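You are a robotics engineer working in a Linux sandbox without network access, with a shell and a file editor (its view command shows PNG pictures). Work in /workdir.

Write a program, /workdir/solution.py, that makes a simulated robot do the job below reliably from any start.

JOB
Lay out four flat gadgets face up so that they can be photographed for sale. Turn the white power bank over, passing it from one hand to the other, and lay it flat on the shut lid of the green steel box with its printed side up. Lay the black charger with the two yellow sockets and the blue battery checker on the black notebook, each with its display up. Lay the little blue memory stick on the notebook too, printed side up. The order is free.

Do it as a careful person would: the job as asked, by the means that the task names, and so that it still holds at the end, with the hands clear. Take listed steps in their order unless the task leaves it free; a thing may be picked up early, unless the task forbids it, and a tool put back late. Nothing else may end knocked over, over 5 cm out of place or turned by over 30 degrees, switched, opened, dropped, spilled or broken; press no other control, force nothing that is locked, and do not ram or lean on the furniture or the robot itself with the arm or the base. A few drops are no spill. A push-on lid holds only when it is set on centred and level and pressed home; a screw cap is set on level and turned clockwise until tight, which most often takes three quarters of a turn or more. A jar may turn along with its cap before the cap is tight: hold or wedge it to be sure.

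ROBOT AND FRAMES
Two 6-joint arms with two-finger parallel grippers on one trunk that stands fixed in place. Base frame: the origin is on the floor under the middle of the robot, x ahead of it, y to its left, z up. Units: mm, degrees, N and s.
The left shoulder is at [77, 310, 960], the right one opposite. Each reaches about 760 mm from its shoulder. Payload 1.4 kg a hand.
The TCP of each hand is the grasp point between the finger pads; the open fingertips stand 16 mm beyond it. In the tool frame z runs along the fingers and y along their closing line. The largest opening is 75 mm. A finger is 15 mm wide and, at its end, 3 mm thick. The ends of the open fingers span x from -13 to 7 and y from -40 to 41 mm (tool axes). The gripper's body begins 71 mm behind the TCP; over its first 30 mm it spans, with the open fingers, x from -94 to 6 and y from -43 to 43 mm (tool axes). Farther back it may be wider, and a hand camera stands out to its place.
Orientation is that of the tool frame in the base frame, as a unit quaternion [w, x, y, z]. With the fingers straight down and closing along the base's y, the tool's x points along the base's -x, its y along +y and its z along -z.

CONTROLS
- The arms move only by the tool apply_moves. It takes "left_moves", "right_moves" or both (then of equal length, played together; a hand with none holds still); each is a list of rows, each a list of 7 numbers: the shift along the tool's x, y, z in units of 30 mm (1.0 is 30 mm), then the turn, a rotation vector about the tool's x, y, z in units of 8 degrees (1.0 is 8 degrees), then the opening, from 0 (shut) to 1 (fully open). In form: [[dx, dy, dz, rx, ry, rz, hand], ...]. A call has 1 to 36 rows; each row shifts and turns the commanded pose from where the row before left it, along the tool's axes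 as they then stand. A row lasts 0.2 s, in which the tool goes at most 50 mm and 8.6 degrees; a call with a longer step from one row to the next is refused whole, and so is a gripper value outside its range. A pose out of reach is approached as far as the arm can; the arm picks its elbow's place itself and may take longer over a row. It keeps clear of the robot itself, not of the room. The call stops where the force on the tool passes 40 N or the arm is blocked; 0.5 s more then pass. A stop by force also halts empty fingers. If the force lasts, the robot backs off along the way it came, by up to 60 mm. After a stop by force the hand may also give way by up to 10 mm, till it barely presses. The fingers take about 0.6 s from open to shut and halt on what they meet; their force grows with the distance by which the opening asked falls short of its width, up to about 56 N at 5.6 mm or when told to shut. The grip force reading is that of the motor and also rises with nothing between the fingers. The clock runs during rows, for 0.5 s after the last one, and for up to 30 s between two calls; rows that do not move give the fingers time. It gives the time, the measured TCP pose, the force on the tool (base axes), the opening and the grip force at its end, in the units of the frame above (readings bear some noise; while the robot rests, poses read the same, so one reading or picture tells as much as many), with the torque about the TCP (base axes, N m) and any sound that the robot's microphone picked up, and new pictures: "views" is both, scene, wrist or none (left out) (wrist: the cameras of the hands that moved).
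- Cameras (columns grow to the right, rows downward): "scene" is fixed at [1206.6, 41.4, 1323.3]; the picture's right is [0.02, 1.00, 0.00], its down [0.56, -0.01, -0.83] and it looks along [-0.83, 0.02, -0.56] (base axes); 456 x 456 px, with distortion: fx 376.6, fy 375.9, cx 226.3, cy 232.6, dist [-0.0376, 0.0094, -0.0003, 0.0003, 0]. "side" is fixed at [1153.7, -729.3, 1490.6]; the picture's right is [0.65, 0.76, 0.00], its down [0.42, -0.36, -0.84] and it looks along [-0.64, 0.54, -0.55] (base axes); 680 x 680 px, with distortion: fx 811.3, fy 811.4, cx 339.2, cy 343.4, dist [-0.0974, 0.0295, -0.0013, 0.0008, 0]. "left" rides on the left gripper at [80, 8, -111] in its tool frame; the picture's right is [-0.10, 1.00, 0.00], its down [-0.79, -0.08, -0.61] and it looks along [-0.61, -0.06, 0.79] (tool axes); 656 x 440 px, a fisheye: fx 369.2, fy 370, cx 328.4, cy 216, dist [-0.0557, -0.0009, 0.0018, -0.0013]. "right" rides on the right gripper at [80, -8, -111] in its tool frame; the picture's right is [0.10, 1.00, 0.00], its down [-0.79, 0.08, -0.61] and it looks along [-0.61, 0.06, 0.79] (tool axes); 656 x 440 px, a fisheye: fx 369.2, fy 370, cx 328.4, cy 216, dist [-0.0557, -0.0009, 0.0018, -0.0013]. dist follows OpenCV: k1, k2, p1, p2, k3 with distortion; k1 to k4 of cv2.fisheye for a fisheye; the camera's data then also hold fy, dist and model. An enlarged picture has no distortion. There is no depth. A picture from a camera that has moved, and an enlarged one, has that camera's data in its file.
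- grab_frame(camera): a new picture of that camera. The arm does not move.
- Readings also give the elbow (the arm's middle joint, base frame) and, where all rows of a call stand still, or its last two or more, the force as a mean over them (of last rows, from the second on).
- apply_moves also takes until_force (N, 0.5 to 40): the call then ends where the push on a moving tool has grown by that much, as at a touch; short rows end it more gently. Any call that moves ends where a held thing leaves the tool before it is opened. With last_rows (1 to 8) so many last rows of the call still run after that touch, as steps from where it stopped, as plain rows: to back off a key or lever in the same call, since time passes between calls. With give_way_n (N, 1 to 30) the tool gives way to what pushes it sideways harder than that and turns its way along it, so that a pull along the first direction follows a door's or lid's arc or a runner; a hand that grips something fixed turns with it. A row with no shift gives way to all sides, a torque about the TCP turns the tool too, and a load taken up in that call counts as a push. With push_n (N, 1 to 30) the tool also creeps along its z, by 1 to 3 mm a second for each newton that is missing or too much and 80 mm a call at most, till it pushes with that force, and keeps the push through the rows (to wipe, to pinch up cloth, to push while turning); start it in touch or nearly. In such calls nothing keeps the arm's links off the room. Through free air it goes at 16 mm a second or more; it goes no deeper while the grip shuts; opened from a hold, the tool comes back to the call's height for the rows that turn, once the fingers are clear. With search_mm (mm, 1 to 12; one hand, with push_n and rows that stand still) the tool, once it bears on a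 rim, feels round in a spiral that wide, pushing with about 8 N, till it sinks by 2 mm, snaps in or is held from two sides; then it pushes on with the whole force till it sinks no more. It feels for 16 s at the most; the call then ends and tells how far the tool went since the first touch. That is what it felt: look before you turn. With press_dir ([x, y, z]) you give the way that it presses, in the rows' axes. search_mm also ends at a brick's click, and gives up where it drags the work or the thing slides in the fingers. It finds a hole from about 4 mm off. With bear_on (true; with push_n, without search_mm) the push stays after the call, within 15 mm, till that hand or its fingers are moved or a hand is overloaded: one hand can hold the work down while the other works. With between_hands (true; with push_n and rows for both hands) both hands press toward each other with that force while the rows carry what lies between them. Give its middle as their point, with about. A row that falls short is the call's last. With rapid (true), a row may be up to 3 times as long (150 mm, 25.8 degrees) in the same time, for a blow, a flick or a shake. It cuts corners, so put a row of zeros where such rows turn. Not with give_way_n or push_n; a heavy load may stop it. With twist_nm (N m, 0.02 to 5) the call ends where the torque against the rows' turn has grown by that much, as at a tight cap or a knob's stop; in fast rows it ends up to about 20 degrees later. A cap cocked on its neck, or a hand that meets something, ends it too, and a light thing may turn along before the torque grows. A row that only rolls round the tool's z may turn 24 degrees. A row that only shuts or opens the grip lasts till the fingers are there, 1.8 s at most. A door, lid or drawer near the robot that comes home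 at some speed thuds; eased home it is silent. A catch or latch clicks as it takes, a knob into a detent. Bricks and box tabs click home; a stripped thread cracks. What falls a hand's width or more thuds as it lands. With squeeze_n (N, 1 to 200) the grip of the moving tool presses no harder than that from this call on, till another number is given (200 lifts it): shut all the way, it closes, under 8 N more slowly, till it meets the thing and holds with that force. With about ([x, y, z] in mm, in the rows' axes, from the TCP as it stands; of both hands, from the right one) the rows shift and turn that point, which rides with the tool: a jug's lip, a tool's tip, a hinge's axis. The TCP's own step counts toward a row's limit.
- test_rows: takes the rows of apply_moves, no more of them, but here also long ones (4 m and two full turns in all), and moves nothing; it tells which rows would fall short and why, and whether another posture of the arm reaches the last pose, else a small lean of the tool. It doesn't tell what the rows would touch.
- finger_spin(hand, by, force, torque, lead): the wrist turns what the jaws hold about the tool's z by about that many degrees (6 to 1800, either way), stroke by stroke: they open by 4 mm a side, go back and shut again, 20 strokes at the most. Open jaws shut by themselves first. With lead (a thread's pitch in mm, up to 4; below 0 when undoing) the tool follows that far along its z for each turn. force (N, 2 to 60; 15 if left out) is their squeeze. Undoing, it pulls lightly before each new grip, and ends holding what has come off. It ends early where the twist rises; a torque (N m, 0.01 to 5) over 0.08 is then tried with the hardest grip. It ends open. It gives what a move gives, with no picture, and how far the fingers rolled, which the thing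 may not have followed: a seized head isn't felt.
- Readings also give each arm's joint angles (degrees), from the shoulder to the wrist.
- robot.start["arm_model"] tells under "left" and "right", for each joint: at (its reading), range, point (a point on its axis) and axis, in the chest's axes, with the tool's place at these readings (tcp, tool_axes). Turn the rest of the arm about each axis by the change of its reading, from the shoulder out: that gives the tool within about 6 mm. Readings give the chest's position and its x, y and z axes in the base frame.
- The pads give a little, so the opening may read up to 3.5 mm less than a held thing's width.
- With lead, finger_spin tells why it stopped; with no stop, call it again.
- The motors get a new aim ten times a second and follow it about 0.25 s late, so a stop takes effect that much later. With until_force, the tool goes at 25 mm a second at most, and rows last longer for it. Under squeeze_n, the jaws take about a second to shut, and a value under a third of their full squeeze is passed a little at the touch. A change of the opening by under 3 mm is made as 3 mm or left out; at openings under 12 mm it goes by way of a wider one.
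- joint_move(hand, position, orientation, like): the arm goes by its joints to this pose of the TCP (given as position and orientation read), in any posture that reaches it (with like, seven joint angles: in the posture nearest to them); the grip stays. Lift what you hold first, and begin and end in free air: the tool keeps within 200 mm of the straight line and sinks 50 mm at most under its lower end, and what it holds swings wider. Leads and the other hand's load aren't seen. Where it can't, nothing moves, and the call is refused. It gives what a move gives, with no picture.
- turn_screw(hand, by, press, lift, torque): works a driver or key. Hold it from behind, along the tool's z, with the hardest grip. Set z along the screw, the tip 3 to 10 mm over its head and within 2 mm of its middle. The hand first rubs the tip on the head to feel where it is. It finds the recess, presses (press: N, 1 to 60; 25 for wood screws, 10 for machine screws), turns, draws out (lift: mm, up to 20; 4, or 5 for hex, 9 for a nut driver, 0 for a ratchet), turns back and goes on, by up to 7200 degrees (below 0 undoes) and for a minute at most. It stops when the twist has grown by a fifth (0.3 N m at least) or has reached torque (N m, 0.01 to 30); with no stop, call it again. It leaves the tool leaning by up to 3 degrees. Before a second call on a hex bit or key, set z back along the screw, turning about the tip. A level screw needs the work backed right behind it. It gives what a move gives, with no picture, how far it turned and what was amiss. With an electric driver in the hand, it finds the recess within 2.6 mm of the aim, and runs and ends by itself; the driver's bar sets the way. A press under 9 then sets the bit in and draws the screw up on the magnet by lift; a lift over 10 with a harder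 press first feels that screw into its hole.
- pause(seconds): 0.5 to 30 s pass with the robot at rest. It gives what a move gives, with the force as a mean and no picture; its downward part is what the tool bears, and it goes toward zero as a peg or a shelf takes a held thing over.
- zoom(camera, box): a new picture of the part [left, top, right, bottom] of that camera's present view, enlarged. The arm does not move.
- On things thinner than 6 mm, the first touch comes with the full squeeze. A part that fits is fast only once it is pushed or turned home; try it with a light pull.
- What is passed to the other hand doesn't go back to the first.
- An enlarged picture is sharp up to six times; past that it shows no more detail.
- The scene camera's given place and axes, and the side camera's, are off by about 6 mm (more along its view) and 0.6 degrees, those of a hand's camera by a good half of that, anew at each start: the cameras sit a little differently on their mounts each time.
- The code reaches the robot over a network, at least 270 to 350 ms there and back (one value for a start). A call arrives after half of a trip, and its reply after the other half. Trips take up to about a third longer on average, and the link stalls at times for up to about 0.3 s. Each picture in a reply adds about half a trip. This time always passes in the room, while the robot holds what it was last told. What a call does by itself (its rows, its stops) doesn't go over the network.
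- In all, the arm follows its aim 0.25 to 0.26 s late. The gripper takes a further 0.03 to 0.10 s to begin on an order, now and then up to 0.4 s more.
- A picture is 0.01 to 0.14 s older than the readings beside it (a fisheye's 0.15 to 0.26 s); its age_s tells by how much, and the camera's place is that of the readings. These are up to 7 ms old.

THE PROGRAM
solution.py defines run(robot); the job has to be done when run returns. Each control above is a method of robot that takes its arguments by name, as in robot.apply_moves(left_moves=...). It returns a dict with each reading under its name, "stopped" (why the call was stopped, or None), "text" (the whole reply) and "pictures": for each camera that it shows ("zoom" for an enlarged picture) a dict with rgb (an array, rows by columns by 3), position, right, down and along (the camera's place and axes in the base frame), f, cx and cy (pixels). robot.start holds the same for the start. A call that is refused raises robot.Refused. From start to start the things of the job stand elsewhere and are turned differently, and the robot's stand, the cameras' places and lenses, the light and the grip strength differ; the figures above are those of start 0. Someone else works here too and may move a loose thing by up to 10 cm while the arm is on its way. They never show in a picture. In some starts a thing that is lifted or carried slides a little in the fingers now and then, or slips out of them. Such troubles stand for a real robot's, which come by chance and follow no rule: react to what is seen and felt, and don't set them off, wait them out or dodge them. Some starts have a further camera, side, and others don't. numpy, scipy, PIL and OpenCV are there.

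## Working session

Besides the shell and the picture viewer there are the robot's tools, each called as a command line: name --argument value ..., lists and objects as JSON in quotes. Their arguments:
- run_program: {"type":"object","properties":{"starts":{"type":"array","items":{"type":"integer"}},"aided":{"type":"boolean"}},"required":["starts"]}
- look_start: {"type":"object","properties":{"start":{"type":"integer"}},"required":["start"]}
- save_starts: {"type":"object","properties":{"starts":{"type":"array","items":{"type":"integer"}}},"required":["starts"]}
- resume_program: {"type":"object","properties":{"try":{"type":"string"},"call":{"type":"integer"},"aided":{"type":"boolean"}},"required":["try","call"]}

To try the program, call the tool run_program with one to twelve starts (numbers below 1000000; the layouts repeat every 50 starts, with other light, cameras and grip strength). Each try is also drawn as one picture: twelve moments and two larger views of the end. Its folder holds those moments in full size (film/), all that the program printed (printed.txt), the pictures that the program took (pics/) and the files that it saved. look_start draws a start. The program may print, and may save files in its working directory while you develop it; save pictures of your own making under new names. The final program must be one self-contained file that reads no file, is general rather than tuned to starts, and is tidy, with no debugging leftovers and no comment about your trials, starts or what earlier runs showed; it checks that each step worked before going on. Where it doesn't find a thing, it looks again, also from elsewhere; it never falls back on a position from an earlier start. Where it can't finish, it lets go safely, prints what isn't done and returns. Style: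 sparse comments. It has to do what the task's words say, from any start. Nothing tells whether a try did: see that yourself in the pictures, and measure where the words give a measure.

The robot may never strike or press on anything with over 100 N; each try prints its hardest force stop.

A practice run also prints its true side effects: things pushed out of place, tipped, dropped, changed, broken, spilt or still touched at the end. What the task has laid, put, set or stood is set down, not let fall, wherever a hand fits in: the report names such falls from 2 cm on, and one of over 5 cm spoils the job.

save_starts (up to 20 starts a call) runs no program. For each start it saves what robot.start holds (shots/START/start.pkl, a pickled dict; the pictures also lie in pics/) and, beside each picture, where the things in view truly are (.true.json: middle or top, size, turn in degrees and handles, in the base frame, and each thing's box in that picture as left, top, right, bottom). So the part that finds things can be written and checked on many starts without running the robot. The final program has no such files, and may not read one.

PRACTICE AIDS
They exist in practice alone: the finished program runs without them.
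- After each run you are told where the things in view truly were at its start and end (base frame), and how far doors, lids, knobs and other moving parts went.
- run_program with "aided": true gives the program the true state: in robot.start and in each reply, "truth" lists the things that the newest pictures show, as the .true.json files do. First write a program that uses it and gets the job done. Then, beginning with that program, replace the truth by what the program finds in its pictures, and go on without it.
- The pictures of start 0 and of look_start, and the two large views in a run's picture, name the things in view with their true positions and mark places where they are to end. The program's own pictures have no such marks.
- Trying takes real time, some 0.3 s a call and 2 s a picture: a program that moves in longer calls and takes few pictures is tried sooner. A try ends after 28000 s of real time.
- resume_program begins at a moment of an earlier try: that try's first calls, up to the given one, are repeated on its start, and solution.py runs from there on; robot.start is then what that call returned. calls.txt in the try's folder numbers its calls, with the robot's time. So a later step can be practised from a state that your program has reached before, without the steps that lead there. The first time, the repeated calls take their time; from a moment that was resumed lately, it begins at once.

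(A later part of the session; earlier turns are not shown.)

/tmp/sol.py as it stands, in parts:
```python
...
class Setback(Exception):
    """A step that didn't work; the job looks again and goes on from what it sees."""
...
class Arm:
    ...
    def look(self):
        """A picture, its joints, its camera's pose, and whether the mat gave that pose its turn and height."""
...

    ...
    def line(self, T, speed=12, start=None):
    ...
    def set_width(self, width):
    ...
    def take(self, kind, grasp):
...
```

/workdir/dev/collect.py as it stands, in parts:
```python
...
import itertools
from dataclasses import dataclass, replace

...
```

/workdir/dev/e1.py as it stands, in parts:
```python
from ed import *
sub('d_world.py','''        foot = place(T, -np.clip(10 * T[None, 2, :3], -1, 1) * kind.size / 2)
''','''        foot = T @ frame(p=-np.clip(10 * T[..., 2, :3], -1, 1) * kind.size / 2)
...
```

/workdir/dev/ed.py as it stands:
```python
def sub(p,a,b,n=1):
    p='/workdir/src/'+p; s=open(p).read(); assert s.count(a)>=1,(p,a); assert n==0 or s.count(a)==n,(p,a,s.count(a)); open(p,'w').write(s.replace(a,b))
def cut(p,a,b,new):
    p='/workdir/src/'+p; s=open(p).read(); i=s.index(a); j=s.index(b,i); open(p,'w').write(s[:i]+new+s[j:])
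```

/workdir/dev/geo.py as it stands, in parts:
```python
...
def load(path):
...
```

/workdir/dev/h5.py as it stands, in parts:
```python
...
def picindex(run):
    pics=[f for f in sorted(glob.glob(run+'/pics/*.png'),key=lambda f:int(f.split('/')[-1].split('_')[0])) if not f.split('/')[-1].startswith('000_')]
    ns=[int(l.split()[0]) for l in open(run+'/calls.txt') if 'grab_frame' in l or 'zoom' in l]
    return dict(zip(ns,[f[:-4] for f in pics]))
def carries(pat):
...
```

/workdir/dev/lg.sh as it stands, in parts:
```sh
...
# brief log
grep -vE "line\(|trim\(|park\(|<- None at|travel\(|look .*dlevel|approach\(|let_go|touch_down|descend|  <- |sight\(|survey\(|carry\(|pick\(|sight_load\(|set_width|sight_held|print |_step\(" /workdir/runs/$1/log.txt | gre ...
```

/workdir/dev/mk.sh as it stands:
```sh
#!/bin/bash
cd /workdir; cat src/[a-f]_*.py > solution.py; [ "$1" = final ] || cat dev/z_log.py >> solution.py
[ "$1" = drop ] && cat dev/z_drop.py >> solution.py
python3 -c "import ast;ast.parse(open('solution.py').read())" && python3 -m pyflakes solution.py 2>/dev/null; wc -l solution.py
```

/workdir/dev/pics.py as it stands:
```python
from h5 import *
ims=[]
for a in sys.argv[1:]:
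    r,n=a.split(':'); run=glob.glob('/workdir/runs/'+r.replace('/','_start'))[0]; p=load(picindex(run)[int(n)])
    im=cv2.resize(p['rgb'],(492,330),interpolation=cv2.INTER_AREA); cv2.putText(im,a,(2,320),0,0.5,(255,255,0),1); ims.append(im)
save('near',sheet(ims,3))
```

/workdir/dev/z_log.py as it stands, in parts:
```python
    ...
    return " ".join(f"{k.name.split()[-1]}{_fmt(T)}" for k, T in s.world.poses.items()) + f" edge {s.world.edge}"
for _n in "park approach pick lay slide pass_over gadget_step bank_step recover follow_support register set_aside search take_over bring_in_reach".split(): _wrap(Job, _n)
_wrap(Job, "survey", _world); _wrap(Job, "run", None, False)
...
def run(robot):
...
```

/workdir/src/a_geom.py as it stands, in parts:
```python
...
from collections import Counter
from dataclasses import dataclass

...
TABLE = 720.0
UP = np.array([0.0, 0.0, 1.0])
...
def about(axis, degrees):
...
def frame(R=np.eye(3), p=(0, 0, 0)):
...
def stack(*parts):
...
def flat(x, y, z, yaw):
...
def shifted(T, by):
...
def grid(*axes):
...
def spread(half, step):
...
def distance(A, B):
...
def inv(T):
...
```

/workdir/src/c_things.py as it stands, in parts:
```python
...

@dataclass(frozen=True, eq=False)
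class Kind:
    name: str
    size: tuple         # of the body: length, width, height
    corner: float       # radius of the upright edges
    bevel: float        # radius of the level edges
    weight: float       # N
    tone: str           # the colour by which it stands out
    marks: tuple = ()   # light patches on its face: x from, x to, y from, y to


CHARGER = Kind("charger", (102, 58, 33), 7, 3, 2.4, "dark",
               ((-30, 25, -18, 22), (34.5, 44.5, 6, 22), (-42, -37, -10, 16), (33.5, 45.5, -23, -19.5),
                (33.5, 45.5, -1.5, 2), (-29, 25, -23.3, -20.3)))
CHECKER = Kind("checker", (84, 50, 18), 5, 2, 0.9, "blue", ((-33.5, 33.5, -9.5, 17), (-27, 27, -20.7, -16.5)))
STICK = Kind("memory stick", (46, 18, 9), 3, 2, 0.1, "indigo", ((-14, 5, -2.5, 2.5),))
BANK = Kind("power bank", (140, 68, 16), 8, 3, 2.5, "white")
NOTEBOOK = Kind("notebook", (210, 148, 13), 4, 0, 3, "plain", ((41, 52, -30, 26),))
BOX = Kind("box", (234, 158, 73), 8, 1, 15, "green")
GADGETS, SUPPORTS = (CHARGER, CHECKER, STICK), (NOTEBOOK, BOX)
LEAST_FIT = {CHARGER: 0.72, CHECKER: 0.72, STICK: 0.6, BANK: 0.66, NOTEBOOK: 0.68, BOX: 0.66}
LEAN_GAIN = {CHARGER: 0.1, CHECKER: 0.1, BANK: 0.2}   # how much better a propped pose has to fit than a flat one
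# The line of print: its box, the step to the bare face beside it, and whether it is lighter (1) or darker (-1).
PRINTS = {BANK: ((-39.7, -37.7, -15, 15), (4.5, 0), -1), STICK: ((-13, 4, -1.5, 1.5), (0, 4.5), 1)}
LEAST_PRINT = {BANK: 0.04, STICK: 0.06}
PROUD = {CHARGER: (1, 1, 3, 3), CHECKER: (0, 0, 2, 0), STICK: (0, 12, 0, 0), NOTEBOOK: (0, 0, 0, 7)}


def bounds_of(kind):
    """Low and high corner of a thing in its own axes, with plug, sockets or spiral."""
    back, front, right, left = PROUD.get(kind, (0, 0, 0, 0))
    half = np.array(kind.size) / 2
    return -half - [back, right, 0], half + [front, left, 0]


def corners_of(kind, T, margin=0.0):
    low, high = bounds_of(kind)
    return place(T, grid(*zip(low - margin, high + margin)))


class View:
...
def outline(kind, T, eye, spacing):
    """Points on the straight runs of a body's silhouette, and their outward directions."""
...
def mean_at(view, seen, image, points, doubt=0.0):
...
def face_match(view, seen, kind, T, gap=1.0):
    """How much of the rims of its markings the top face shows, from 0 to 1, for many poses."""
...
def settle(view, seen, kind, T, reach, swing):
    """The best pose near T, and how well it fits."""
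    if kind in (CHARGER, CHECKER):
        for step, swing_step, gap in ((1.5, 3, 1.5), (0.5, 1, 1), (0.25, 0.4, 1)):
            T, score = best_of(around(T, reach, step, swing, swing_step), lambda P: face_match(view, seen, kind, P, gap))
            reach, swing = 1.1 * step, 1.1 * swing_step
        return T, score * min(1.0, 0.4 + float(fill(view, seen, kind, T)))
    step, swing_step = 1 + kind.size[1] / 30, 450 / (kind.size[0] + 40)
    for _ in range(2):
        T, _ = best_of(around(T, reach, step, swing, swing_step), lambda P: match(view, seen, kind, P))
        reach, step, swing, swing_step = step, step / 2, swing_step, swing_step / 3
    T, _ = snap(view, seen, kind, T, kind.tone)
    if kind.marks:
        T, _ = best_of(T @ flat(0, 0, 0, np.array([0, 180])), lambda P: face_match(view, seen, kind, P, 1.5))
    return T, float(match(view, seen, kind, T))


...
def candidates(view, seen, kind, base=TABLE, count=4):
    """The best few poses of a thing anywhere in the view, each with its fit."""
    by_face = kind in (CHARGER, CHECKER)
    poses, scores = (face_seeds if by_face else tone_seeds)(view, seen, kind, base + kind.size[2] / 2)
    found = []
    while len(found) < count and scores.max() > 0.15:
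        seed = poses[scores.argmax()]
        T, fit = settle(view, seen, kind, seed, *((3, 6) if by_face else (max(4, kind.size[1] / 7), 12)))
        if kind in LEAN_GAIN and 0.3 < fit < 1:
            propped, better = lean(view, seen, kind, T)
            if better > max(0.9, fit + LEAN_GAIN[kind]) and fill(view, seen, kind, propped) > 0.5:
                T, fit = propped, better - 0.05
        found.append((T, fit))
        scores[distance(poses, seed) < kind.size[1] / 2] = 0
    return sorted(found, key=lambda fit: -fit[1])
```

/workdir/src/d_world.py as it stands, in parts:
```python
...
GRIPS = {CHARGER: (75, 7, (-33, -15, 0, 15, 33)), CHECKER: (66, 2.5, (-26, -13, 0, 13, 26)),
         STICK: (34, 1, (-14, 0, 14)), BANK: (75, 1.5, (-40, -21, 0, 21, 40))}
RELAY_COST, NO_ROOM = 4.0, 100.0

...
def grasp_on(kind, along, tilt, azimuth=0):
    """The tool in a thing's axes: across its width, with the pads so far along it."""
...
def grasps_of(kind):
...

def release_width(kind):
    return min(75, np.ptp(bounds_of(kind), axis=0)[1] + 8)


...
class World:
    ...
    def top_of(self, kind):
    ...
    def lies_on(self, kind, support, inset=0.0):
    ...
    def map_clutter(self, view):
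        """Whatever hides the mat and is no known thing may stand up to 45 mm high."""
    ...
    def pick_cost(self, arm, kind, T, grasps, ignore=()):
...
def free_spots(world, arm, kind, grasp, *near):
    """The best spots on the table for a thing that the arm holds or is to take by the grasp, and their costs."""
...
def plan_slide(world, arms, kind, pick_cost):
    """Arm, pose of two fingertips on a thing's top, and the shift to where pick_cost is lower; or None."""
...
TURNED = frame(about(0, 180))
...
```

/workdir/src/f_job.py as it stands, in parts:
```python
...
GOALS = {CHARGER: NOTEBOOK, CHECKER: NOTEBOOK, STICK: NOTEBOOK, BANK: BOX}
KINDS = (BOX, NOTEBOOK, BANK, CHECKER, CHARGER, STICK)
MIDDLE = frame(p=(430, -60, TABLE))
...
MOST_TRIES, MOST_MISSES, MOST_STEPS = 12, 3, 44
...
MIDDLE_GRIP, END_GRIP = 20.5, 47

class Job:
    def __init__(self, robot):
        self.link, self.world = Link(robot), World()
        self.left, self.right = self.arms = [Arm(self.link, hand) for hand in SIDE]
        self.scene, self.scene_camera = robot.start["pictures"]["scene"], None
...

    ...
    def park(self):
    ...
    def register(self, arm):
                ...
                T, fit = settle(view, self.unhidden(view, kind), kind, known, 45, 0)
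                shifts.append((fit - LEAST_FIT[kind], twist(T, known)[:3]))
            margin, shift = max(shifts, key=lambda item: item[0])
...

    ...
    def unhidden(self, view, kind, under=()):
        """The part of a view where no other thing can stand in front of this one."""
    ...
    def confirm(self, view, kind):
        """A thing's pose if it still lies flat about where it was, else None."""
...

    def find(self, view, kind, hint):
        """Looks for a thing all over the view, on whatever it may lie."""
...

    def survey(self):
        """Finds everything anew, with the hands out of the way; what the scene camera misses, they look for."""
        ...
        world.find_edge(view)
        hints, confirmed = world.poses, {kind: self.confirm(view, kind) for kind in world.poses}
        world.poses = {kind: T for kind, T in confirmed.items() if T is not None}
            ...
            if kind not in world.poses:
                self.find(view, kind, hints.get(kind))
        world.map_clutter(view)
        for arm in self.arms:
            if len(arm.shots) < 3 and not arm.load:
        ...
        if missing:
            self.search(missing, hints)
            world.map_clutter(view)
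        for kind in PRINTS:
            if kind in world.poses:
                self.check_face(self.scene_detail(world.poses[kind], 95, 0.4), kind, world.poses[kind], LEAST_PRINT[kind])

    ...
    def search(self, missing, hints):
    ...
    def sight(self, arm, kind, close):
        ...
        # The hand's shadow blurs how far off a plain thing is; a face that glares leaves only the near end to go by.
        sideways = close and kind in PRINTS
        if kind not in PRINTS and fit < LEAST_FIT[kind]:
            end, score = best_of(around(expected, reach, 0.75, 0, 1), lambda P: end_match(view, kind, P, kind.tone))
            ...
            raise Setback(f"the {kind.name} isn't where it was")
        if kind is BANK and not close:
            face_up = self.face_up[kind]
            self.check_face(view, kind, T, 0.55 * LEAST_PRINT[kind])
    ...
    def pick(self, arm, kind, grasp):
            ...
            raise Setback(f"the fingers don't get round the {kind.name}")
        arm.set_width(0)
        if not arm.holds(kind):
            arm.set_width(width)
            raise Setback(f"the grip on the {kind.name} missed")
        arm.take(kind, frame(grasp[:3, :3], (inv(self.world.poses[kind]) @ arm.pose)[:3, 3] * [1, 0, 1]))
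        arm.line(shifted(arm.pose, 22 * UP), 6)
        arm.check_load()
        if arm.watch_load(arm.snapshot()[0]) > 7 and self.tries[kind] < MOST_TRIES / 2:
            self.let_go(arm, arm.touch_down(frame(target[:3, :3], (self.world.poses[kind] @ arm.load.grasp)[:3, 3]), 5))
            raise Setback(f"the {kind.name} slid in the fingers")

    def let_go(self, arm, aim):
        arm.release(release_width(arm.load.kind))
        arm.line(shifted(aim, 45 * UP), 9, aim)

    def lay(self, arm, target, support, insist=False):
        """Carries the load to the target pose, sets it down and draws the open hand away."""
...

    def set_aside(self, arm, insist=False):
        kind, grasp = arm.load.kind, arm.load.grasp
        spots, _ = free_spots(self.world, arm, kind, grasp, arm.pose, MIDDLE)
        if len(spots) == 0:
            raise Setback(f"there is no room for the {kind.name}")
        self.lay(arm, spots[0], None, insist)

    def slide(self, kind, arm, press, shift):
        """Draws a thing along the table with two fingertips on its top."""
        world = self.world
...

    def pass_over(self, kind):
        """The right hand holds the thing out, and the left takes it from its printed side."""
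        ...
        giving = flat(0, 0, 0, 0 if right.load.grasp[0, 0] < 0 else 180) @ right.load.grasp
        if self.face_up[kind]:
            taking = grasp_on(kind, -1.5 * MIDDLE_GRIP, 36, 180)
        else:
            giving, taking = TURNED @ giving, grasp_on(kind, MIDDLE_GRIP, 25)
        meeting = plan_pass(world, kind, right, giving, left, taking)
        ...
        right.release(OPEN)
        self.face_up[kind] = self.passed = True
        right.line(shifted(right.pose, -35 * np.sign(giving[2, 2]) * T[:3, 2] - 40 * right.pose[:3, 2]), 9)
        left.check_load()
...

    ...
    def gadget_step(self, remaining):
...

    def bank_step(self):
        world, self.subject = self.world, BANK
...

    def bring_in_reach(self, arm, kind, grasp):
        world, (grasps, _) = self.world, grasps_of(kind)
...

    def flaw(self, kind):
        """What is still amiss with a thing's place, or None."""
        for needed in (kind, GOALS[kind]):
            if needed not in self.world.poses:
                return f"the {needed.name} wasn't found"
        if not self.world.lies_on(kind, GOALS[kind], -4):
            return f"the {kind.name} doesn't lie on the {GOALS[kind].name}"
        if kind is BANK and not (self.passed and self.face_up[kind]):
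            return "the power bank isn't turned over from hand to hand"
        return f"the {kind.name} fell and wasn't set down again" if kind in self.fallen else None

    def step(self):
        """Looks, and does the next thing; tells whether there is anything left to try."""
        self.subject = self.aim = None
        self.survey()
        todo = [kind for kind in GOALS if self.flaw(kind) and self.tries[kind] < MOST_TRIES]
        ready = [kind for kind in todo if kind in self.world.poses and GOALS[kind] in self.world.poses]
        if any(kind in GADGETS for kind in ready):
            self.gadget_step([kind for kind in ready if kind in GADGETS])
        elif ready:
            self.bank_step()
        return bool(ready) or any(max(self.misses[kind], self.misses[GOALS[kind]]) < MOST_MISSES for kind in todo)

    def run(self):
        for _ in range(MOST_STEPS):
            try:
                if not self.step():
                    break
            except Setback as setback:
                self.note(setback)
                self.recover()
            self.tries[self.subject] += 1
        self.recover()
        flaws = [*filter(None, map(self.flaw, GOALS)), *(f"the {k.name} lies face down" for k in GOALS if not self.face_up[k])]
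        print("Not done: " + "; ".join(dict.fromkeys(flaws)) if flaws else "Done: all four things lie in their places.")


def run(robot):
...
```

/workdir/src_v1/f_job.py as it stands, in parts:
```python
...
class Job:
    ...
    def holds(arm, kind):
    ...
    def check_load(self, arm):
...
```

```bash
cd /workdir/dev && python3 - <<'E'
from ed import *
sub('a_geom.py','from dataclasses import dataclass','from dataclasses import dataclass, replace')
cut('c_things.py','@dataclass(frozen=True, eq=False)','def corners_of','''@dataclass(frozen=True, eq=False)
class Kind:
    name: str
    size: tuple                   # of the body: length, width, height
    corner: float                 # radius of the upright edges
    bevel: float                  # radius of the level edges
    weight: float                 # N
    tone: str                     # the colour by which it stands out
    least_fit: float              # from which it counts as found
    proud: tuple = (0, 0, 0, 0)   # plug, sockets or spiral at its back, front, right and left
    marks: tuple = ()             # light patches on its face: x from, x to, y from, y to


CHARGER = Kind("charger", (102, 58, 33), 7, 3, 2.4, "dark", 0.72, (1, 1, 3, 3),
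               ((-30, 25, -18, 22), (34.5, 44.5, 6, 22), (-42, -37, -10, 16), (33.5, 45.5, -23, -19.5),
                (33.5, 45.5, -1.5, 2), (-29, 25, -23.3, -20.3)))
CHECKER = Kind("checker", (84, 50, 18), 5, 2, 0.9, "blue", 0.72, (0, 0, 2, 0),
               ((-33.5, 33.5, -9.5, 17), (-27, 27, -20.7, -16.5)))
STICK = Kind("memory stick", (46, 18, 9), 3, 2, 0.1, "indigo", 0.6, (0, 12, 0, 0), ((-14, 5, -2.5, 2.5),))
BANK = Kind("power bank", (140, 68, 16), 8, 3, 2.5, "white", 0.66)
NOTEBOOK = Kind("notebook", (210, 148, 13), 4, 0, 3, "plain", 0.68, (0, 0, 0, 7), ((41, 52, -30, 26),))
BOX = Kind("box", (234, 158, 73), 8, 1, 15, "green", 0.66)
GADGETS, SUPPORTS = (CHARGER, CHECKER, STICK), (NOTEBOOK, BOX)
BY_FACE = (CHARGER, CHECKER)   # found by the markings on their faces, the rest by their outlines
# What things look like when they have tumbled in a fall, and which thing each of these is.
ON_EDGE = {kind: replace(kind, size=(kind.size[0], kind.size[2], kind.size[1]), corner=kind.bevel,
                         proud=(*kind.proud[:2], 0, 0), marks=()) for kind in (*GADGETS, BANK)}
FACE_DOWN = {kind: replace(kind, marks=()) for kind in BY_FACE}
TUMBLED = {look: kind for looks in (ON_EDGE, FACE_DOWN) for kind, look in looks.items()}
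LEAN_GAIN = {CHARGER: 0.1, CHECKER: 0.1, BANK: 0.2}   # how much better a propped pose has to fit than a flat one
# The line of print: its box, the step to the bare face beside it, and whether it is lighter (1) or darker (-1).
PRINTS = {BANK: ((-39.7, -37.7, -15, 15), (4.5, 0), -1), STICK: ((-13, 4, -1.5, 1.5), (0, 4.5), 1)}
LEAST_PRINT = {BANK: 0.04, STICK: 0.055}


def bounds_of(kind):
    """Low and high corner of a thing in its own axes, with what stands proud of it."""
    back, front, right, left = kind.proud
    half = np.array(kind.size) / 2
    return -half - [back, right, 0], half + [front, left, 0]


''')
sub('c_things.py','    if kind in (CHARGER, CHECKER):\n','    if kind in BY_FACE:\n')
sub('c_things.py','by_face = kind in (CHARGER, CHECKER)','by_face = kind in BY_FACE')
sub('f_job.py','LEAST_FIT[kind]','kind.least_fit',0)
sub('d_world.py','''RELAY_COST, NO_ROOM''','''GRIPS.update({look: GRIPS[kind] for kind, look in FACE_DOWN.items()})
GRIPS.update({look: (look.size[1] + 28, 0.4 * look.size[2], (-10, 0, 10)) for look in ON_EDGE.values()})
RELAY_COST, NO_ROOM''')
sub('d_world.py','''def release_width(kind):''','''def slants_of(kind):
    """Poses in which to let go of a thing so that it comes to lie flat, in the axes that it then has."""
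    if kind not in ON_EDGE.values():
        return np.eye(4)[None]
    side = np.array([-1, 1])
    hinge = frame(p=stack(0, -side * kind.size[2] / 2, -kind.size[1] / 2))
    return hinge @ frame(about(0, 48 * side)) @ inv(hinge) @ frame(about(0, -90 * side))


def release_width(kind):''')

# survey
sub('f_job.py','''hints, confirmed = world.poses, {kind: self.confirm(view, kind) for kind in world.poses}''',
 '''hints, confirmed = world.poses, {kind: self.confirm(view, kind) for kind in KINDS if kind in world.poses}''')
sub('f_job.py','''                self.find(view, kind, hints.get(kind))
        world.map_clutter(view)''','''                self.find(view, [kind], hints.get(kind))
        world.map_clutter(view)''')
sub('f_job.py','''                        self.find(view, kind, hints.get(kind))
        self.park()
        self.misses.update(kind for kind in missing if kind not in world.poses)''','''                        self.find(view, [kind], hints.get(kind))
        self.park()''')
sub('f_job.py','''            self.search(missing, hints)
            world.map_clutter(view)''','''            self.search(missing, hints)
            for kind in set(missing) - set(world.poses):
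                looks = [look for look in TUMBLED if TUMBLED[look] is kind and kind in self.fallen]
                self.misses[kind] += not self.find(view, looks, hints.get(kind))
            world.map_clutter(view)''')
cut('f_job.py','    def find(self','    def survey','''    def find(self, view, looks, hint):
        """Looks for a thing in any of its looks all over the view, on whatever it may lie; tells whether it is there."""
        world, found = self.world, []
        for kind, under in itertools.product(looks, [[]] + [[s] for s in SUPPORTS if s in world.poses]):
            if under and kind in SUPPORTS:
                continue
            seen, least = self.unhidden(view, kind, under), kind.least_fit * (1 - 0.07 * self.misses[kind])
            for T, fit in candidates(view, seen, kind, world.top_of(*under) if under else TABLE):
                if kind not in BY_FACE + SUPPORTS and not under:
                    rim, out = outline(kind, T, view.eye, 4)
                    fit *= min(1.0, 0.3 + 1.2 * float(mean_at(view, seen, view.tones["mat"], rim + 9 * out, 0.6)))
                if kind is NOTEBOOK:
                    fit += 0.12 * face_match(view, seen, kind, T, 2.5)
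                if hint is not None:
                    fit += 0.14 if distance(T, hint) < 15 else 0.07 * (distance(T, hint) < 130)
                if world.under(kind, T) == under and T[0, 3] > world.edge and fit > least:
                    found.append((fit + 0.1 * len(under), kind, T))
        if found:
            _, kind, T = max(found, key=lambda item: item[0])
            world.poses[kind] = T @ flat(0, 0, 0, 180) if kind is BOX and T[0, 0] < 0 else T
        return bool(found)

''')
sub('f_job.py','sideways = close and kind in PRINTS\n        if kind not in PRINTS and fit','sideways = close and kind not in BY_FACE\n        if kind in BY_FACE and fit')
sub('f_job.py','''        if kind is BANK and not close:
            face_up''','''        if (kind is BANK or self.face_up.get(kind) is False) and not close:
            face_up''')
# pick
sub('f_job.py','''        arm.set_width(0)
        if not arm.holds(kind):
            arm.set_width(width)
            raise Setback(f"the grip on the {kind.name} missed")
        arm.take(kind, frame(grasp[:3, :3], (inv(self.world.poses[kind]) @ arm.pose)[:3, 3] * [1, 0, 1]))
        arm.line(shifted(arm.pose, 22 * UP), 6)
        arm.check_load()
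''','''        arm.set_width(0)
        held = kind if arm.holds(kind) else ON_EDGE.get(kind, kind)
        if not arm.holds(held):
            arm.set_width(width)
            raise Setback(f"the grip on the {kind.name} missed")
        T = shifted(self.world.poses[kind], (held.size[2] - kind.size[2]) / 2 * UP)
        arm.take(held, frame(grasp[:3, :3], (inv(T) @ arm.pose)[:3, 3] * [1, 0, 1]))
        arm.line(shifted(arm.pose, 22 * UP), 6)
        arm.check_load()
        if held is not kind:
            del self.world.poses[kind]
            self.fallen.add(kind)
            raise Setback(f"the {kind.name} stood on its edge")
''')
sub('f_job.py','''        arm.line(shifted(aim, 45 * UP), 9, aim)''','''        arm.line(shifted(aim, 45 * (UP - aim[2, 1] * aim[:3, 1])), 9, aim)''')
cut('f_job.py','    def set_aside','    def slide','''    def set_aside(self, arm, insist=False):
        kind, grasp = arm.load.kind, arm.load.grasp
        options = [(cost, spot @ slant) for slant in slants_of(kind) for spot, cost
                   in zip(*free_spots(self.world, arm, TUMBLED.get(kind, kind), slant @ grasp, arm.pose, MIDDLE))]
        if not options:
            raise Setback(f"there is no room for the {kind.name}")
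        self.lay(arm, min(options, key=lambda option: option[0])[1], None, insist)

''')
# pass
sub('f_job.py','''        if self.face_up[kind]:
            taking = grasp_on(kind, -1.5 * MIDDLE_GRIP, 36, 180)
        else:
            giving, taking = TURNED @ giving, grasp_on(kind, MIDDLE_GRIP, 25)''','''        if self.face_up.get(kind):
            taking = grasp_on(kind, -1.5 * MIDDLE_GRIP, 36, 180)
        else:
            giving, taking = TURNED @ giving, grasp_on(kind, middle_grip(kind), 25)''')
sub('f_job.py','''        self.face_up[kind] = self.passed = True
''','''        self.face_up[TUMBLED.get(kind, kind)] = True
        self.passed |= kind is BANK
''')
sub('f_job.py','''

class Job:''','''

def middle_grip(kind):
    return min(MIDDLE_GRIP, 0.3 * kind.size[0])


class Job:''')
cut('f_job.py','    def bank_step','    def bring_in_reach','''    def turning_step(self, kind):
        """Passes a thing from the right hand to the left, which lays it down face up."""
        world, self.subject = self.world, TUMBLED.get(kind, kind)
        turned = kind is BANK and self.passed and self.face_up[BANK]
        arm = self.left if turned else self.right
        if turned:
            along, tilts = spread(MIDDLE_GRIP, MIDDLE_GRIP), (10, 20, 27, 34)
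        elif self.face_up.get(kind):
            along, tilts = (-END_GRIP,), (40, 45)
        else:
            along, tilts = (-middle_grip(kind),), (10, 20, 27, 34)
        along, tilt, azimuth = grid(along, tilts, (0, 180)).T
        grasps, own = grasp_on(kind, along, tilt, azimuth), ((tilt - np.mean(tilts)) / 15) ** 2
        cost = world.pick_cost(arm, kind, world.poses[kind], grasps) + own
        if cost.min() > 3 + 2 * self.tries[self.subject] and kind is BANK and not world.under(kind, world.poses[kind]):
            slide = plan_slide(world, self.arms if turned else [arm], kind,
                               lambda poses: 3 * (world.pick_cost(arm, kind, poses[:, None], grasps) + own).min(1))
            if slide:
                return self.slide(kind, *slide)
        if not np.isfinite(cost.min()):
            return self.bring_in_reach(arm, kind, grasps[own.argmin()])
        self.pick(arm, kind, grasps[cost.argmin()])
        if not turned:
            self.pass_over(kind)
        if kind is not BANK:
            return self.set_aside(self.left)
        yaw = 0 if self.left.load.grasp[0, 0] < 0 else 180
        self.lay(self.left, world.poses[BOX] @ flat(0, 5, (BOX.size[2] + BANK.size[2]) / 2 + 1, yaw), BOX)

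    def tipping_step(self, kind):
        """Lays a thing flat that stands on its edge."""
        world, (grasps, own), self.subject = self.world, grasps_of(kind), TUMBLED[kind]
        cost = np.array([world.pick_cost(arm, kind, world.poses[kind], grasps) + own for arm in self.arms])
        if not np.isfinite(cost.min()):
            raise Setback(f"no hand can get at the {kind.name}, which stands on its edge")
        hand, grip = np.unravel_index(cost.argmin(), cost.shape)
        self.pick(self.arms[hand], kind, grasps[grip])
        self.set_aside(self.arms[hand])

''')
cut('f_job.py','    def flaw','    def run(self)','''    def flaw(self, kind):
        """What is still amiss with a thing, or None."""
        poses = self.world.poses
        if ON_EDGE[kind] in poses:
            return f"the {kind.name} stands on its edge"
        if FACE_DOWN.get(kind) in poses or kind in poses and not self.face_up[kind]:
            return f"the {kind.name} lies face down"
        for needed in (kind, GOALS[kind]):
            if needed not in poses:
                return f"the {needed.name} wasn't found"
        if not self.world.lies_on(kind, GOALS[kind], -4):
            return f"the {kind.name} doesn't lie on the {GOALS[kind].name}"
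        if kind is BANK and not self.passed:
            return "the power bank wasn't passed from hand to hand"
        return f"the {kind.name} fell and wasn't set down again" if kind in self.fallen else None

    def step(self):
        """Looks, and does the next thing; tells whether there is anything left to try."""
        self.subject = self.aim = None
        self.survey()
        poses = self.world.poses
        todo = [kind for kind in GOALS if self.flaw(kind) and self.tries[kind] < MOST_TRIES]
        ready = [kind for kind in todo if kind in poses and GOALS[kind] in poses]
        on_edge = [ON_EDGE[kind] for kind in todo if ON_EDGE[kind] in poses]
        face_down = [FACE_DOWN[kind] for kind in todo if FACE_DOWN.get(kind) in poses]
        face_down += [kind for kind in ready if kind in GADGETS and not self.face_up[kind]]
        if on_edge:
            self.tipping_step(on_edge[0])
        elif face_down:
            self.turning_step(face_down[0])
        elif any(kind in GADGETS for kind in ready):
            self.gadget_step([kind for kind in ready if kind in GADGETS])
        elif ready:
            self.turning_step(BANK)
        return bool(ready) or any(max(self.misses[kind], self.misses[GOALS[kind]]) < MOST_MISSES for kind in todo)

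''')
sub('f_job.py','''        flaws = [*filter(None, map(self.flaw, GOALS)), *(f"the {k.name} lies face down" for k in GOALS if not self.face_up[k])]
        print("Not done: " + "; ".join(dict.fromkeys(flaws)) if''','''        flaws = dict.fromkeys(filter(None, map(self.flaw, GOALS)))
        print("Not done: " + "; ".join(flaws) if''')
E
sed -i 's/gadget_step bank_step recover/gadget_step turning_step tipping_step recover/' z_log.py; sed -i 's/bank_step|lay/turning_step|tipping_step|lay/' lg.sh; grep -n "LEAST_FIT\|PROUD" ../src/*.py; ./mk.sh
for r in 030_start239 030_start251 030_start237; do echo $r; grep -E "DROP after|  survey\(\)" ../runs/$r/log.txt | awk '{printf "%s%s ", $1, ($3=="DROP"?"D("$8")":"")}' | cut -c1-200; echo; done
```

```text
1998 solution.py
030_start239
0 21D(rows) 26 48D(rows) 53 78 96D(rows) 101 128 144 170 190 218 238 257 278 299 320 345 358 376 398 417 435 474 

030_start251
0 21D(rows) 26 45D(rows) 50 74 87 114 133 146 165 183 202 227 245 263 276 293D(rows) 298 353 367 380 393 406 419 432 445 458 471 484 497 539 

030_start237
0 23D(rows) 28 60 80D(rows) 85 108 131 155 174 196 238 
```

```bash
cd /workdir/dev && python3 - <<'E'
from ed import *
sub('f_job.py','TUMBLED[look] is kind and kind in self.fallen]','TUMBLED[look] is kind and (kind in self.fallen or self.misses[kind])]')
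E
./mk.sh
```

```text
1998 solution.py
```

resume_program --try "030_start239" --call 170

```text
start 239: the program ran to its end; ended at 1001 s after 393 calls; force stops 0; side effects: none; picture: runs/032_start239/film.png
truly, at the start (base frame, mm): power bank middle [429.0, 92.0, 728.0], turned 87.0 degrees; battery box lid middle [419.0, 248.0, 792.0], turned to -0.0 degrees (shut 0.0, open 105.0); black dual charger middle [350.0, -345.0, 736.0], turned -36.0 degrees; notebook middle [583.0, -86.0, 726.0], turned 92.0 degrees; blue battery checker middle [334.0, -21.0, 729.0], turned 27.0 degrees; usb stick middle [429.0, -220.0, 724.0], turned 104.0 degrees; battery box catch middle [420.0, 167.0, 799.0], turned to 0.0 degrees (shut 0.0, open 90.0); battery checker socket middle [345.0, -43.0, 729.0], slid to -0.0 (shut 0.0, open 0.0); dual charger power inlet middle [383.0, -333.0, 734.0], slid to -0.0 (shut 0.0, open 0.0); dual charger current roller middle [389.0, -356.0, 751.0], turned to -0.0 degrees (shut 0.0, open 360.0); dual charger start key middle [377.0, -372.0, 753.0], slid to -0.0 (shut 0.0, open 2.0); dual charger store key middle [372.0, -380.0, 753.0], slid to -0.0 (shut 0.0, open 2.0); green steel battery box middle [420.0, 244.0, 757.0], turned 0.0 degrees; purple flight battery middle [601.0, 82.0, 733.0], turned -4.0 degrees; orange flight battery middle [601.0, 148.0, 733.0], turned 1.0 degrees; steel parts dish middle [605.0, -285.0, 741.0], turned -90.0 degrees
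truly, at the end (base frame, mm): power bank middle [422.0, 248.0, 801.0], turned -90.0 degrees; battery box lid middle [419.0, 248.0, 792.0], turned to -0.0 degrees (shut 0.0, open 105.0); black dual charger middle [630.0, -54.0, 749.0], turned -178.0 degrees; notebook middle [584.0, -85.0, 726.0], turned 92.0 degrees; blue battery checker middle [516.0, -100.0, 742.0], turned 95.0 degrees; usb stick middle [592.0, -128.0, 737.0], turned 2.0 degrees; battery box catch middle [420.0, 167.0, 799.0], turned to 0.0 degrees (shut 0.0, open 90.0); green steel battery box middle [420.0, 244.0, 757.0], turned 0.0 degrees; kitchen scale middle [380.0, -550.0, 729.0], turned -90.0 degrees; kitchen scale tare button middle [294.0, -605.0, 739.0], slid to -0.0 (shut 0.0, open 2.0); blue flight battery middle [601.0, 279.0, 733.0], turned 3.0 degrees; green flight battery middle [601.0, 213.0, 733.0], turned -2.0 degrees; sponge middle [585.0, 400.0, 736.0]; battery checker socket middle [541.0, -98.0, 742.0], slid to -0.0 (shut 0.0, open 0.0)
truly, parts that move: battery box lid turns from 0 (shut) to 105 (open) degrees: -0 at the start, -0 to -0 on the way, -0 at the end; battery box catch turns from 0 (shut) to 90 (open) degrees: 0 at the start, 0 to 0 on the way, 0 at the end; battery checker socket slides from 0 (shut) to 0 (open) mm: -0 at the start, -0 to 0.3 on the way, -0 at the end; dual charger power inlet slides from 0 (shut) to 0 (open) mm: -0 at the start, -0 to 0.3 on the way, -0 at the end; dual charger current roller turns from 0 (shut) to 360 (open) degrees: -0 at the start, -0 to -0 on the way, -0 at the end; dual charger start key slides from 0 (shut) to 2 (open) mm: -0 at the start, -0 to -0 on the way, -0 at the end; dual charger store key slides from 0 (shut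) to 2 (open) mm: -0 at the start, -0 to -0 on the way, -0 at the end; kitchen scale tare button slides from 0 (shut) to 2 (open) mm: -0 at the start, -0 to -0 on the way, -0 at the end
Setback: the checker was moved
Setback: the memory stick stood on its edge
Setback: the checker was moved
Setback: the checker was moved
Setback: the checker was moved
Setback: the fingers don't get round the checker
Setback: the checker isn't where it was
Setback: the checker was moved
Setback: the checker was moved
Setback: the checker was moved
Setback: the checker was moved
Setback: the checker isn't where it was
Done: all four things lie in their places.
calls 393 t 996
```

resume_program --try "030_start237" --call 238

```text
start 237: the program ran to its end; ended at 957 s after 384 calls; force stops 0; side effects: usb stick tipped; picture: runs/033_start237/film.png
truly, at the start (base frame, mm): power bank middle [429.0, 42.0, 728.0], turned 87.0 degrees; battery box lid middle [419.0, 198.0, 792.0], turned to -0.0 degrees (shut 0.0, open 105.0); black dual charger middle [387.0, -261.0, 736.0], turned 123.0 degrees; notebook middle [628.0, -121.0, 726.0], turned -61.0 degrees; blue battery checker middle [418.0, -60.0, 729.0], turned -51.0 degrees; usb stick middle [398.0, -383.0, 724.0], turned -165.0 degrees; battery box catch middle [420.0, 117.0, 799.0], turned to 0.0 degrees (shut 0.0, open 90.0); green steel battery box middle [420.0, 194.0, 757.0], turned 0.0 degrees; dual charger current roller middle [354.0, -237.0, 751.0], turned to -0.0 degrees (shut 0.0, open 360.0); dual charger start key middle [371.0, -226.0, 753.0], slid to -0.0 (shut 0.0, open 2.0); battery checker socket middle [399.0, -75.0, 729.0], slid to -0.0 (shut 0.0, open 0.0); dual charger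 right socket middle [404.0, -234.0, 734.0], slid to -0.0 (shut 0.0, open 0.0); dual charger left socket middle [419.0, -257.0, 734.0], slid to -0.0 (shut 0.0, open 0.0); orange flight battery middle [601.0, 98.0, 733.0], turned 1.0 degrees; purple flight battery middle [601.0, 32.0, 733.0], turned -4.0 degrees; green flight battery middle [601.0, 162.0, 733.0], turned -2.0 degrees
truly, at the end (base frame, mm): power bank middle [398.0, -90.0, 728.0], turned -49.0 degrees; battery box lid middle [418.0, 200.0, 792.0], turned to -0.0 degrees (shut 0.0, open 105.0); black dual charger middle [665.0, -117.0, 749.0], turned -152.0 degrees; notebook middle [628.0, -121.0, 726.0], turned -61.0 degrees; blue battery checker middle [579.0, -179.0, 742.0], turned 119.0 degrees; usb stick middle [585.0, -82.0, 737.0], turned 44.0 degrees; battery box catch middle [418.0, 119.0, 799.0], turned to 0.0 degrees (shut 0.0, open 90.0); green steel battery box middle [419.0, 196.0, 757.0], turned -1.0 degrees; kitchen scale middle [380.0, -600.0, 729.0], turned -90.0 degrees; sponge middle [585.0, 350.0, 736.0]; kitchen scale tare button middle [294.0, -655.0, 739.0], slid to -0.0 (shut 0.0, open 2.0); mug middle [585.0, 460.0, 767.0], turned 30.0 degrees; blue flight battery middle [601.0, 228.0, 733.0], turned 3.0 degrees
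truly, parts that move: battery box lid turns from 0 (shut) to 105 (open) degrees: -0 at the start, -0 to -0 on the way, -0 at the end; battery box catch turns from 0 (shut) to 90 (open) degrees: 0 at the start, 0 to 0 on the way, 0 at the end; dual charger current roller turns from 0 (shut) to 360 (open) degrees: -0 at the start, -0 to -0 on the way, -0 at the end; dual charger start key slides from 0 (shut) to 2 (open) mm: -0 at the start, -0 to -0 on the way, -0 at the end; battery checker socket slides from 0 (shut) to 0 (open) mm: -0 at the start, -0 to 0.3 on the way, -0 at the end; dual charger right socket slides from 0 (shut) to 0 (open) mm: -0 at the start, -0 to 0.3 on the way, -0 at the end; dual charger left socket slides from 0 (shut) to 0 (open) mm: -0 at the start, -0 to 0.3 on the way, -0 at the end; kitchen scale tare button slides from 0 (shut) to 2 (open) mm: -0 at the start, -0 to -0 on the way, -0 at the end
Setback: the memory stick lies the other way up
Setback: the memory stick lies the other way up
Setback: the memory stick lies the other way up
Setback: the memory stick lies the other way up
Setback: the memory stick lies the other way up
Setback: the memory stick lies the other way up
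Setback: the memory stick lies the other way up
Setback: the memory stick lies the other way up
Setback: the memory stick lies the other way up
Setback: the memory stick lies the other way up
Setback: the memory stick lies the other way up
Setback: the memory stick lies the other way up
Setback: the right hand doesn't settle over the power bank
Setback: the power bank lies the other way up
Setback: the power bank lies the other way up
Setback: the power bank lies the other way up
Setback: the power bank lies the other way up
Setback: the power bank isn't where it was
Setback: the power bank isn't where it was
Setback: the power bank lies the other way up
Setback: the power bank isn't where it was
Setback: the power bank isn't where it was
Not done: the memory stick lies face down; the power bank doesn't lie on the box
calls 384 t 952
```

```bash
cd /workdir && grep -E "print |<- None .*edge|settle|!! sight" runs/033_start237/log.txt | sed -E 's/^ *([0-9]+) +[0-9.]+ +/\1 /' | cut -c1-230 | awk '$1<30 || ($1>235 && $1<300)' | head -40; echo; grep -E "<- None .*edge|settle checker|!! sight" runs/032_start239/log.txt | sed -E 's/^ *([0-9]+) +[0-9.]+ +/\1 /' | cut -c1-230 | head -8
```

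```text
9 settle memory stick [580.2 -94.1 737.5 y44.5] -> ([546.4 -126.3 737.5 y-137.2], 0.01)
9 settle charger [665.6 -123.7 749.5 y-151.4] -> ([684.4 -59.9 749.5 y-155.2], 0.00)
9 settle checker [578.1 -186.2 742.0 y119.0] -> ([577.7 -187.0 742.0 y116.6], 0.57)
10 settle memory stick [580.2 -94.1 737.5 y44.5] -> ([579.7 -159.7 737.5 y39.3], -0.30)
10 settle charger [665.6 -123.7 749.5 y-151.4] -> ([673.8 -122.0 749.5 y-148.6], 0.20)
10 settle checker [578.1 -186.2 742.0 y119.0] -> ([584.1 -184.6 742.0 y120.0], 0.96)
11 print power bank True 0.165
12 print memory stick True 0.017
12 <- None box[418.5 196.2 756.5 y-0.8] notebook[630.8 -130.6 726.5 y29.1] bank[411.1 198.4 801.0 y0.3] checker[578.1 -186.2 742.0 y119.0] charger[665.6 -123.7 749.5 y-151.4] stick[580.2 -94.1 737.5 y44.5] edge 272.0
14 settle memory stick [580.2 -94.1 737.5 y44.5] -> ([583.3 -99.0 737.5 y-135.5], 0.96)
14 print memory stick True 0.109
14 !! sight: Setback the memory stick lies the other way up
24 settle memory stick [580.1 -94.2 737.5 y-135.8] -> ([547.5 -122.6 737.5 y38.9], 0.29)
24 settle charger [665.6 -123.7 749.5 y-151.4] -> ([684.4 -59.9 749.5 y-155.2], 0.00)
24 settle checker [578.0 -186.0 742.0 y119.0] -> ([576.3 -179.2 742.0 y120.0], 0.75)
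25 settle memory stick [580.1 -94.2 737.5 y-135.8] -> ([581.1 -28.6 737.5 y-141.1], -0.30)
25 settle charger [665.6 -123.7 749.5 y-151.4] -> ([650.4 -167.5 749.5 y-150.8], 0.26)
25 settle checker [578.0 -186.0 742.0 y119.0] -> ([578.7 -186.2 742.0 y119.4], 0.96)
26 print power bank True 0.167
27 print memory stick True 0.015
27 <- None box[418.5 196.2 756.5 y-0.8] notebook[630.8 -130.6 726.5 y29.1] bank[411.1 198.4 801.0 y0.3] checker[578.0 -186.0 742.0 y119.0] charger[665.6 -123.7 749.5 y-151.4] stick[580.1 -94.2 737.5 y-135.8] edge 272.0
29 settle memory stick [580.1 -94.2 737.5 y-135.8] -> ([581.1 -98.7 737.5 y-135.6], 0.82)
29 print memory stick True 0.162
29 !! sight: Setback the memory stick lies the other way up
238 print power bank True 0.199
239 print memory stick True 0.021
239 <- None box[418.5 196.2 756.5 y-0.8] notebook[630.8 -130.6 726.5 y29.1] bank[441.1 -29.1 728.0 y40.4] checker[578.0 -186.0 742.0 y119.0] charger[665.6 -123.7 749.5 y-151.4] stick[580.2 -94.1 737.5 y-135.6] edge 272.0
241 settle power bank [441.1 -29.1 728.0 y40.4] -> ([439.2 -21.7 728.0 y40.3], 0.68)
241 print power bank True 0.003
241 !! sight: Setback the power bank lies the other way up
251 print power bank True 0.202
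252 print memory stick True 0.020
252 <- None box[418.5 196.2 756.5 y-0.8] notebook[630.8 -130.6 726.5 y29.1] bank[441.1 -29.1 728.0 y40.4] checker[578.0 -186.0 742.0 y119.0] charger[665.6 -123.7 749.5 y-151.4] stick[580.3 -94.1 737.5 y44.6] edge 272.0
254 settle power bank [441.1 -29.1 728.0 y40.4] -> ([440.5 -19.8 728.0 y40.4], 0.65)
254 print power bank True 0.005
254 !! sight: Setback the power bank lies the other way up
264 print power bank True 0.202
265 print memory stick True 0.018
265 <- None box[418.5 196.2 756.5 y-0.8] notebook[630.8 -130.6 726.5 y29.1] bank[441.1 -29.1 728.0 y40.4] checker[578.0 -186.0 742.0 y119.0] charger[665.6 -123.7 749.5 y-151.4] stick[580.3 -94.1 737.5 y-135.6] edge 272.0
267 settle power bank [441.1 -29.1 728.0 y40.4] -> ([438.7 -21.0 728.0 y40.2], 0.69)

9 settle checker [510.0 -94.8 729.0 y91.6] -> ([536.6 -118.3 729.0 y91.2], 0.67)
48 <- None box[418.7 251.3 756.5 y0.0] bank[428.6 92.9 728.0 y-2.8] checker[510.0 -94.8 729.0 y91.6] charger[449.4 -243.1 736.5 y-101.4] stick[458.6 -147.6 724.5 y82.8] edge 270.0
67 <- None box[418.8 251.3 756.5 y-0.0] bank[404.5 63.4 728.0 y-2.5] checker[510.0 -94.8 729.0 y91.6] charger[449.4 -243.1 736.5 y-101.4] stick[458.6 -147.6 724.5 y82.9] notebook[585.1 -80.8 726.5 y1.8] edge 270.0
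69 settle checker [510.0 -94.8 729.0 y91.6] -> ([519.7 -110.2 729.0 y91.6], 0.78)
69 !! sight: Setback the checker was moved
80 <- None box[418.6 251.3 756.5 y-0.0] notebook[585.1 -80.9 726.5 y-178.2] bank[404.5 63.4 728.0 y-2.5] checker[510.0 -94.8 729.0 y91.6] charger[449.4 -243.1 736.5 y-101.4] stick[458.5 -147.5 724.5 y82.4] edge 270.0
107 <- None box[418.6 251.2 756.5 y-0.1] notebook[585.0 -80.8 726.5 y-178.2] bank[404.5 63.4 728.0 y-2.5] checker[510.0 -94.8 729.0 y91.6] charger[449.4 -243.1 736.5 y-101.4] stick[441.1 -61.0 724.5 y-72.1] edge 270.0
109 settle checker [510.0 -94.8 729.0 y91.6] -> ([521.5 -94.2 729.0 y91.0], 0.80)
```

```bash
cd /workdir/dev && python3 pics.py 033/237:14 033/237:29 033/237:241 033/237:254 033/237:251 033/237:12
```

```text
Traceback (most recent call last):
  File "/workdir/dev/pics.py", line 4, in <module>
    r,n=a.split(':'); run=glob.glob('/workdir/runs/'+r.replace('/','_start'))[0]; p=load(picindex(run)[int(n)])
                                                                                         ~~~~~~~~~~~~~^^^^^^^^
KeyError: 254
```

View /workdir/v/near.png

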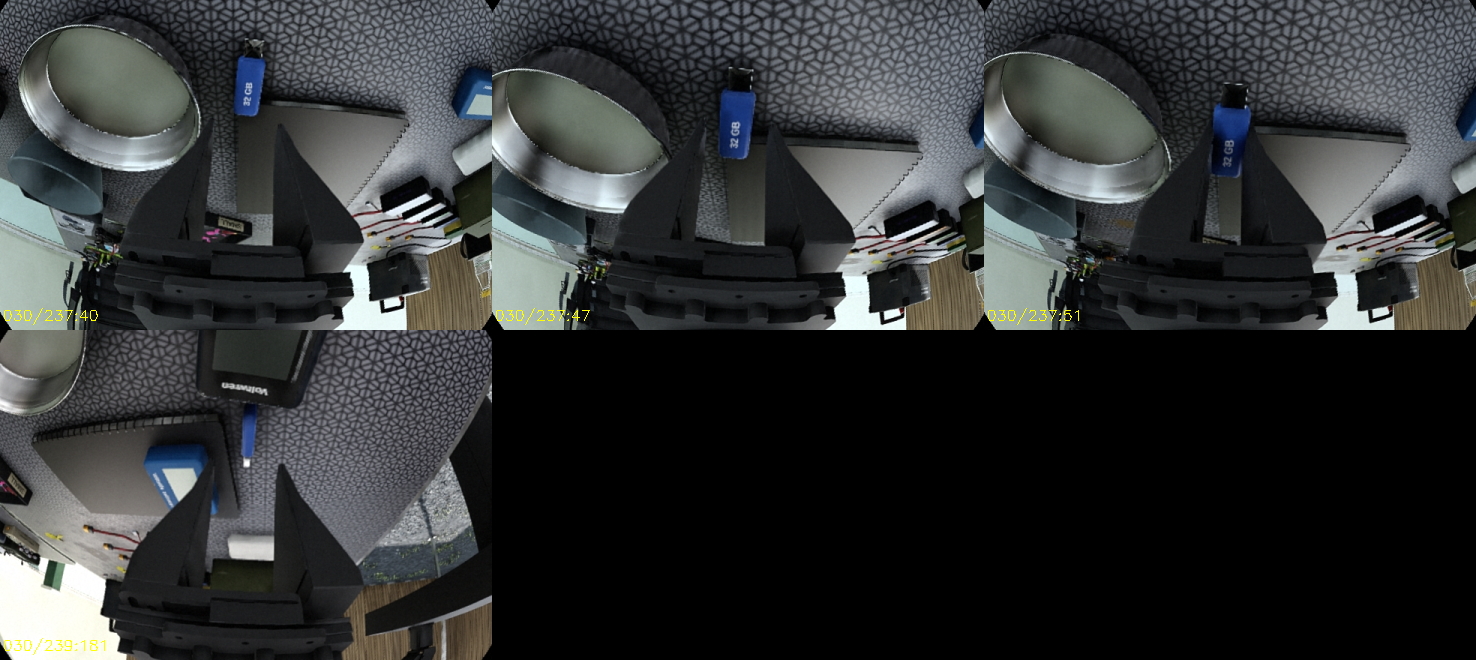

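```bash
cd /workdir/dev && head -3 ../runs/033_start237/calls.txt | cut -c1-100; wc -l ../runs/033_start237/calls.txt; ls ../runs/033_start237/pics/*.png | wc -l; grep -c "grab_frame\|zoom" ../runs/033_start237/calls.txt; ls ../runs/033_start237/pics | head -4; tail -1 ../runs/033_start237/calls.txt | cut -c1-80
python3 - <<'E'
s=open('h5.py').read()
s=s.replace("    return dict(zip(ns,[f[:-4] for f in pics]))","    if len(ns)>len(pics)+1: ns=ns[-len(pics):]; ns=[n-ns[0]+1 for n in ns]\n    return dict(zip(ns,[f[:-4] for f in pics]))")
open('h5.py','w').write(s)
E
python3 pics.py 033/237:14 033/237:29 033/237:241 033/237:254 033/237:251 033/237:12
```

```text
1 2.5 s apply_moves
2 4.7 s apply_moves
3 5.1 s zoom
622 ../runs/033_start237/calls.txt
243
360
279_scene.json
279_scene.png
281_zoom.json
281_zoom.png
622 956.5 s zoom
```

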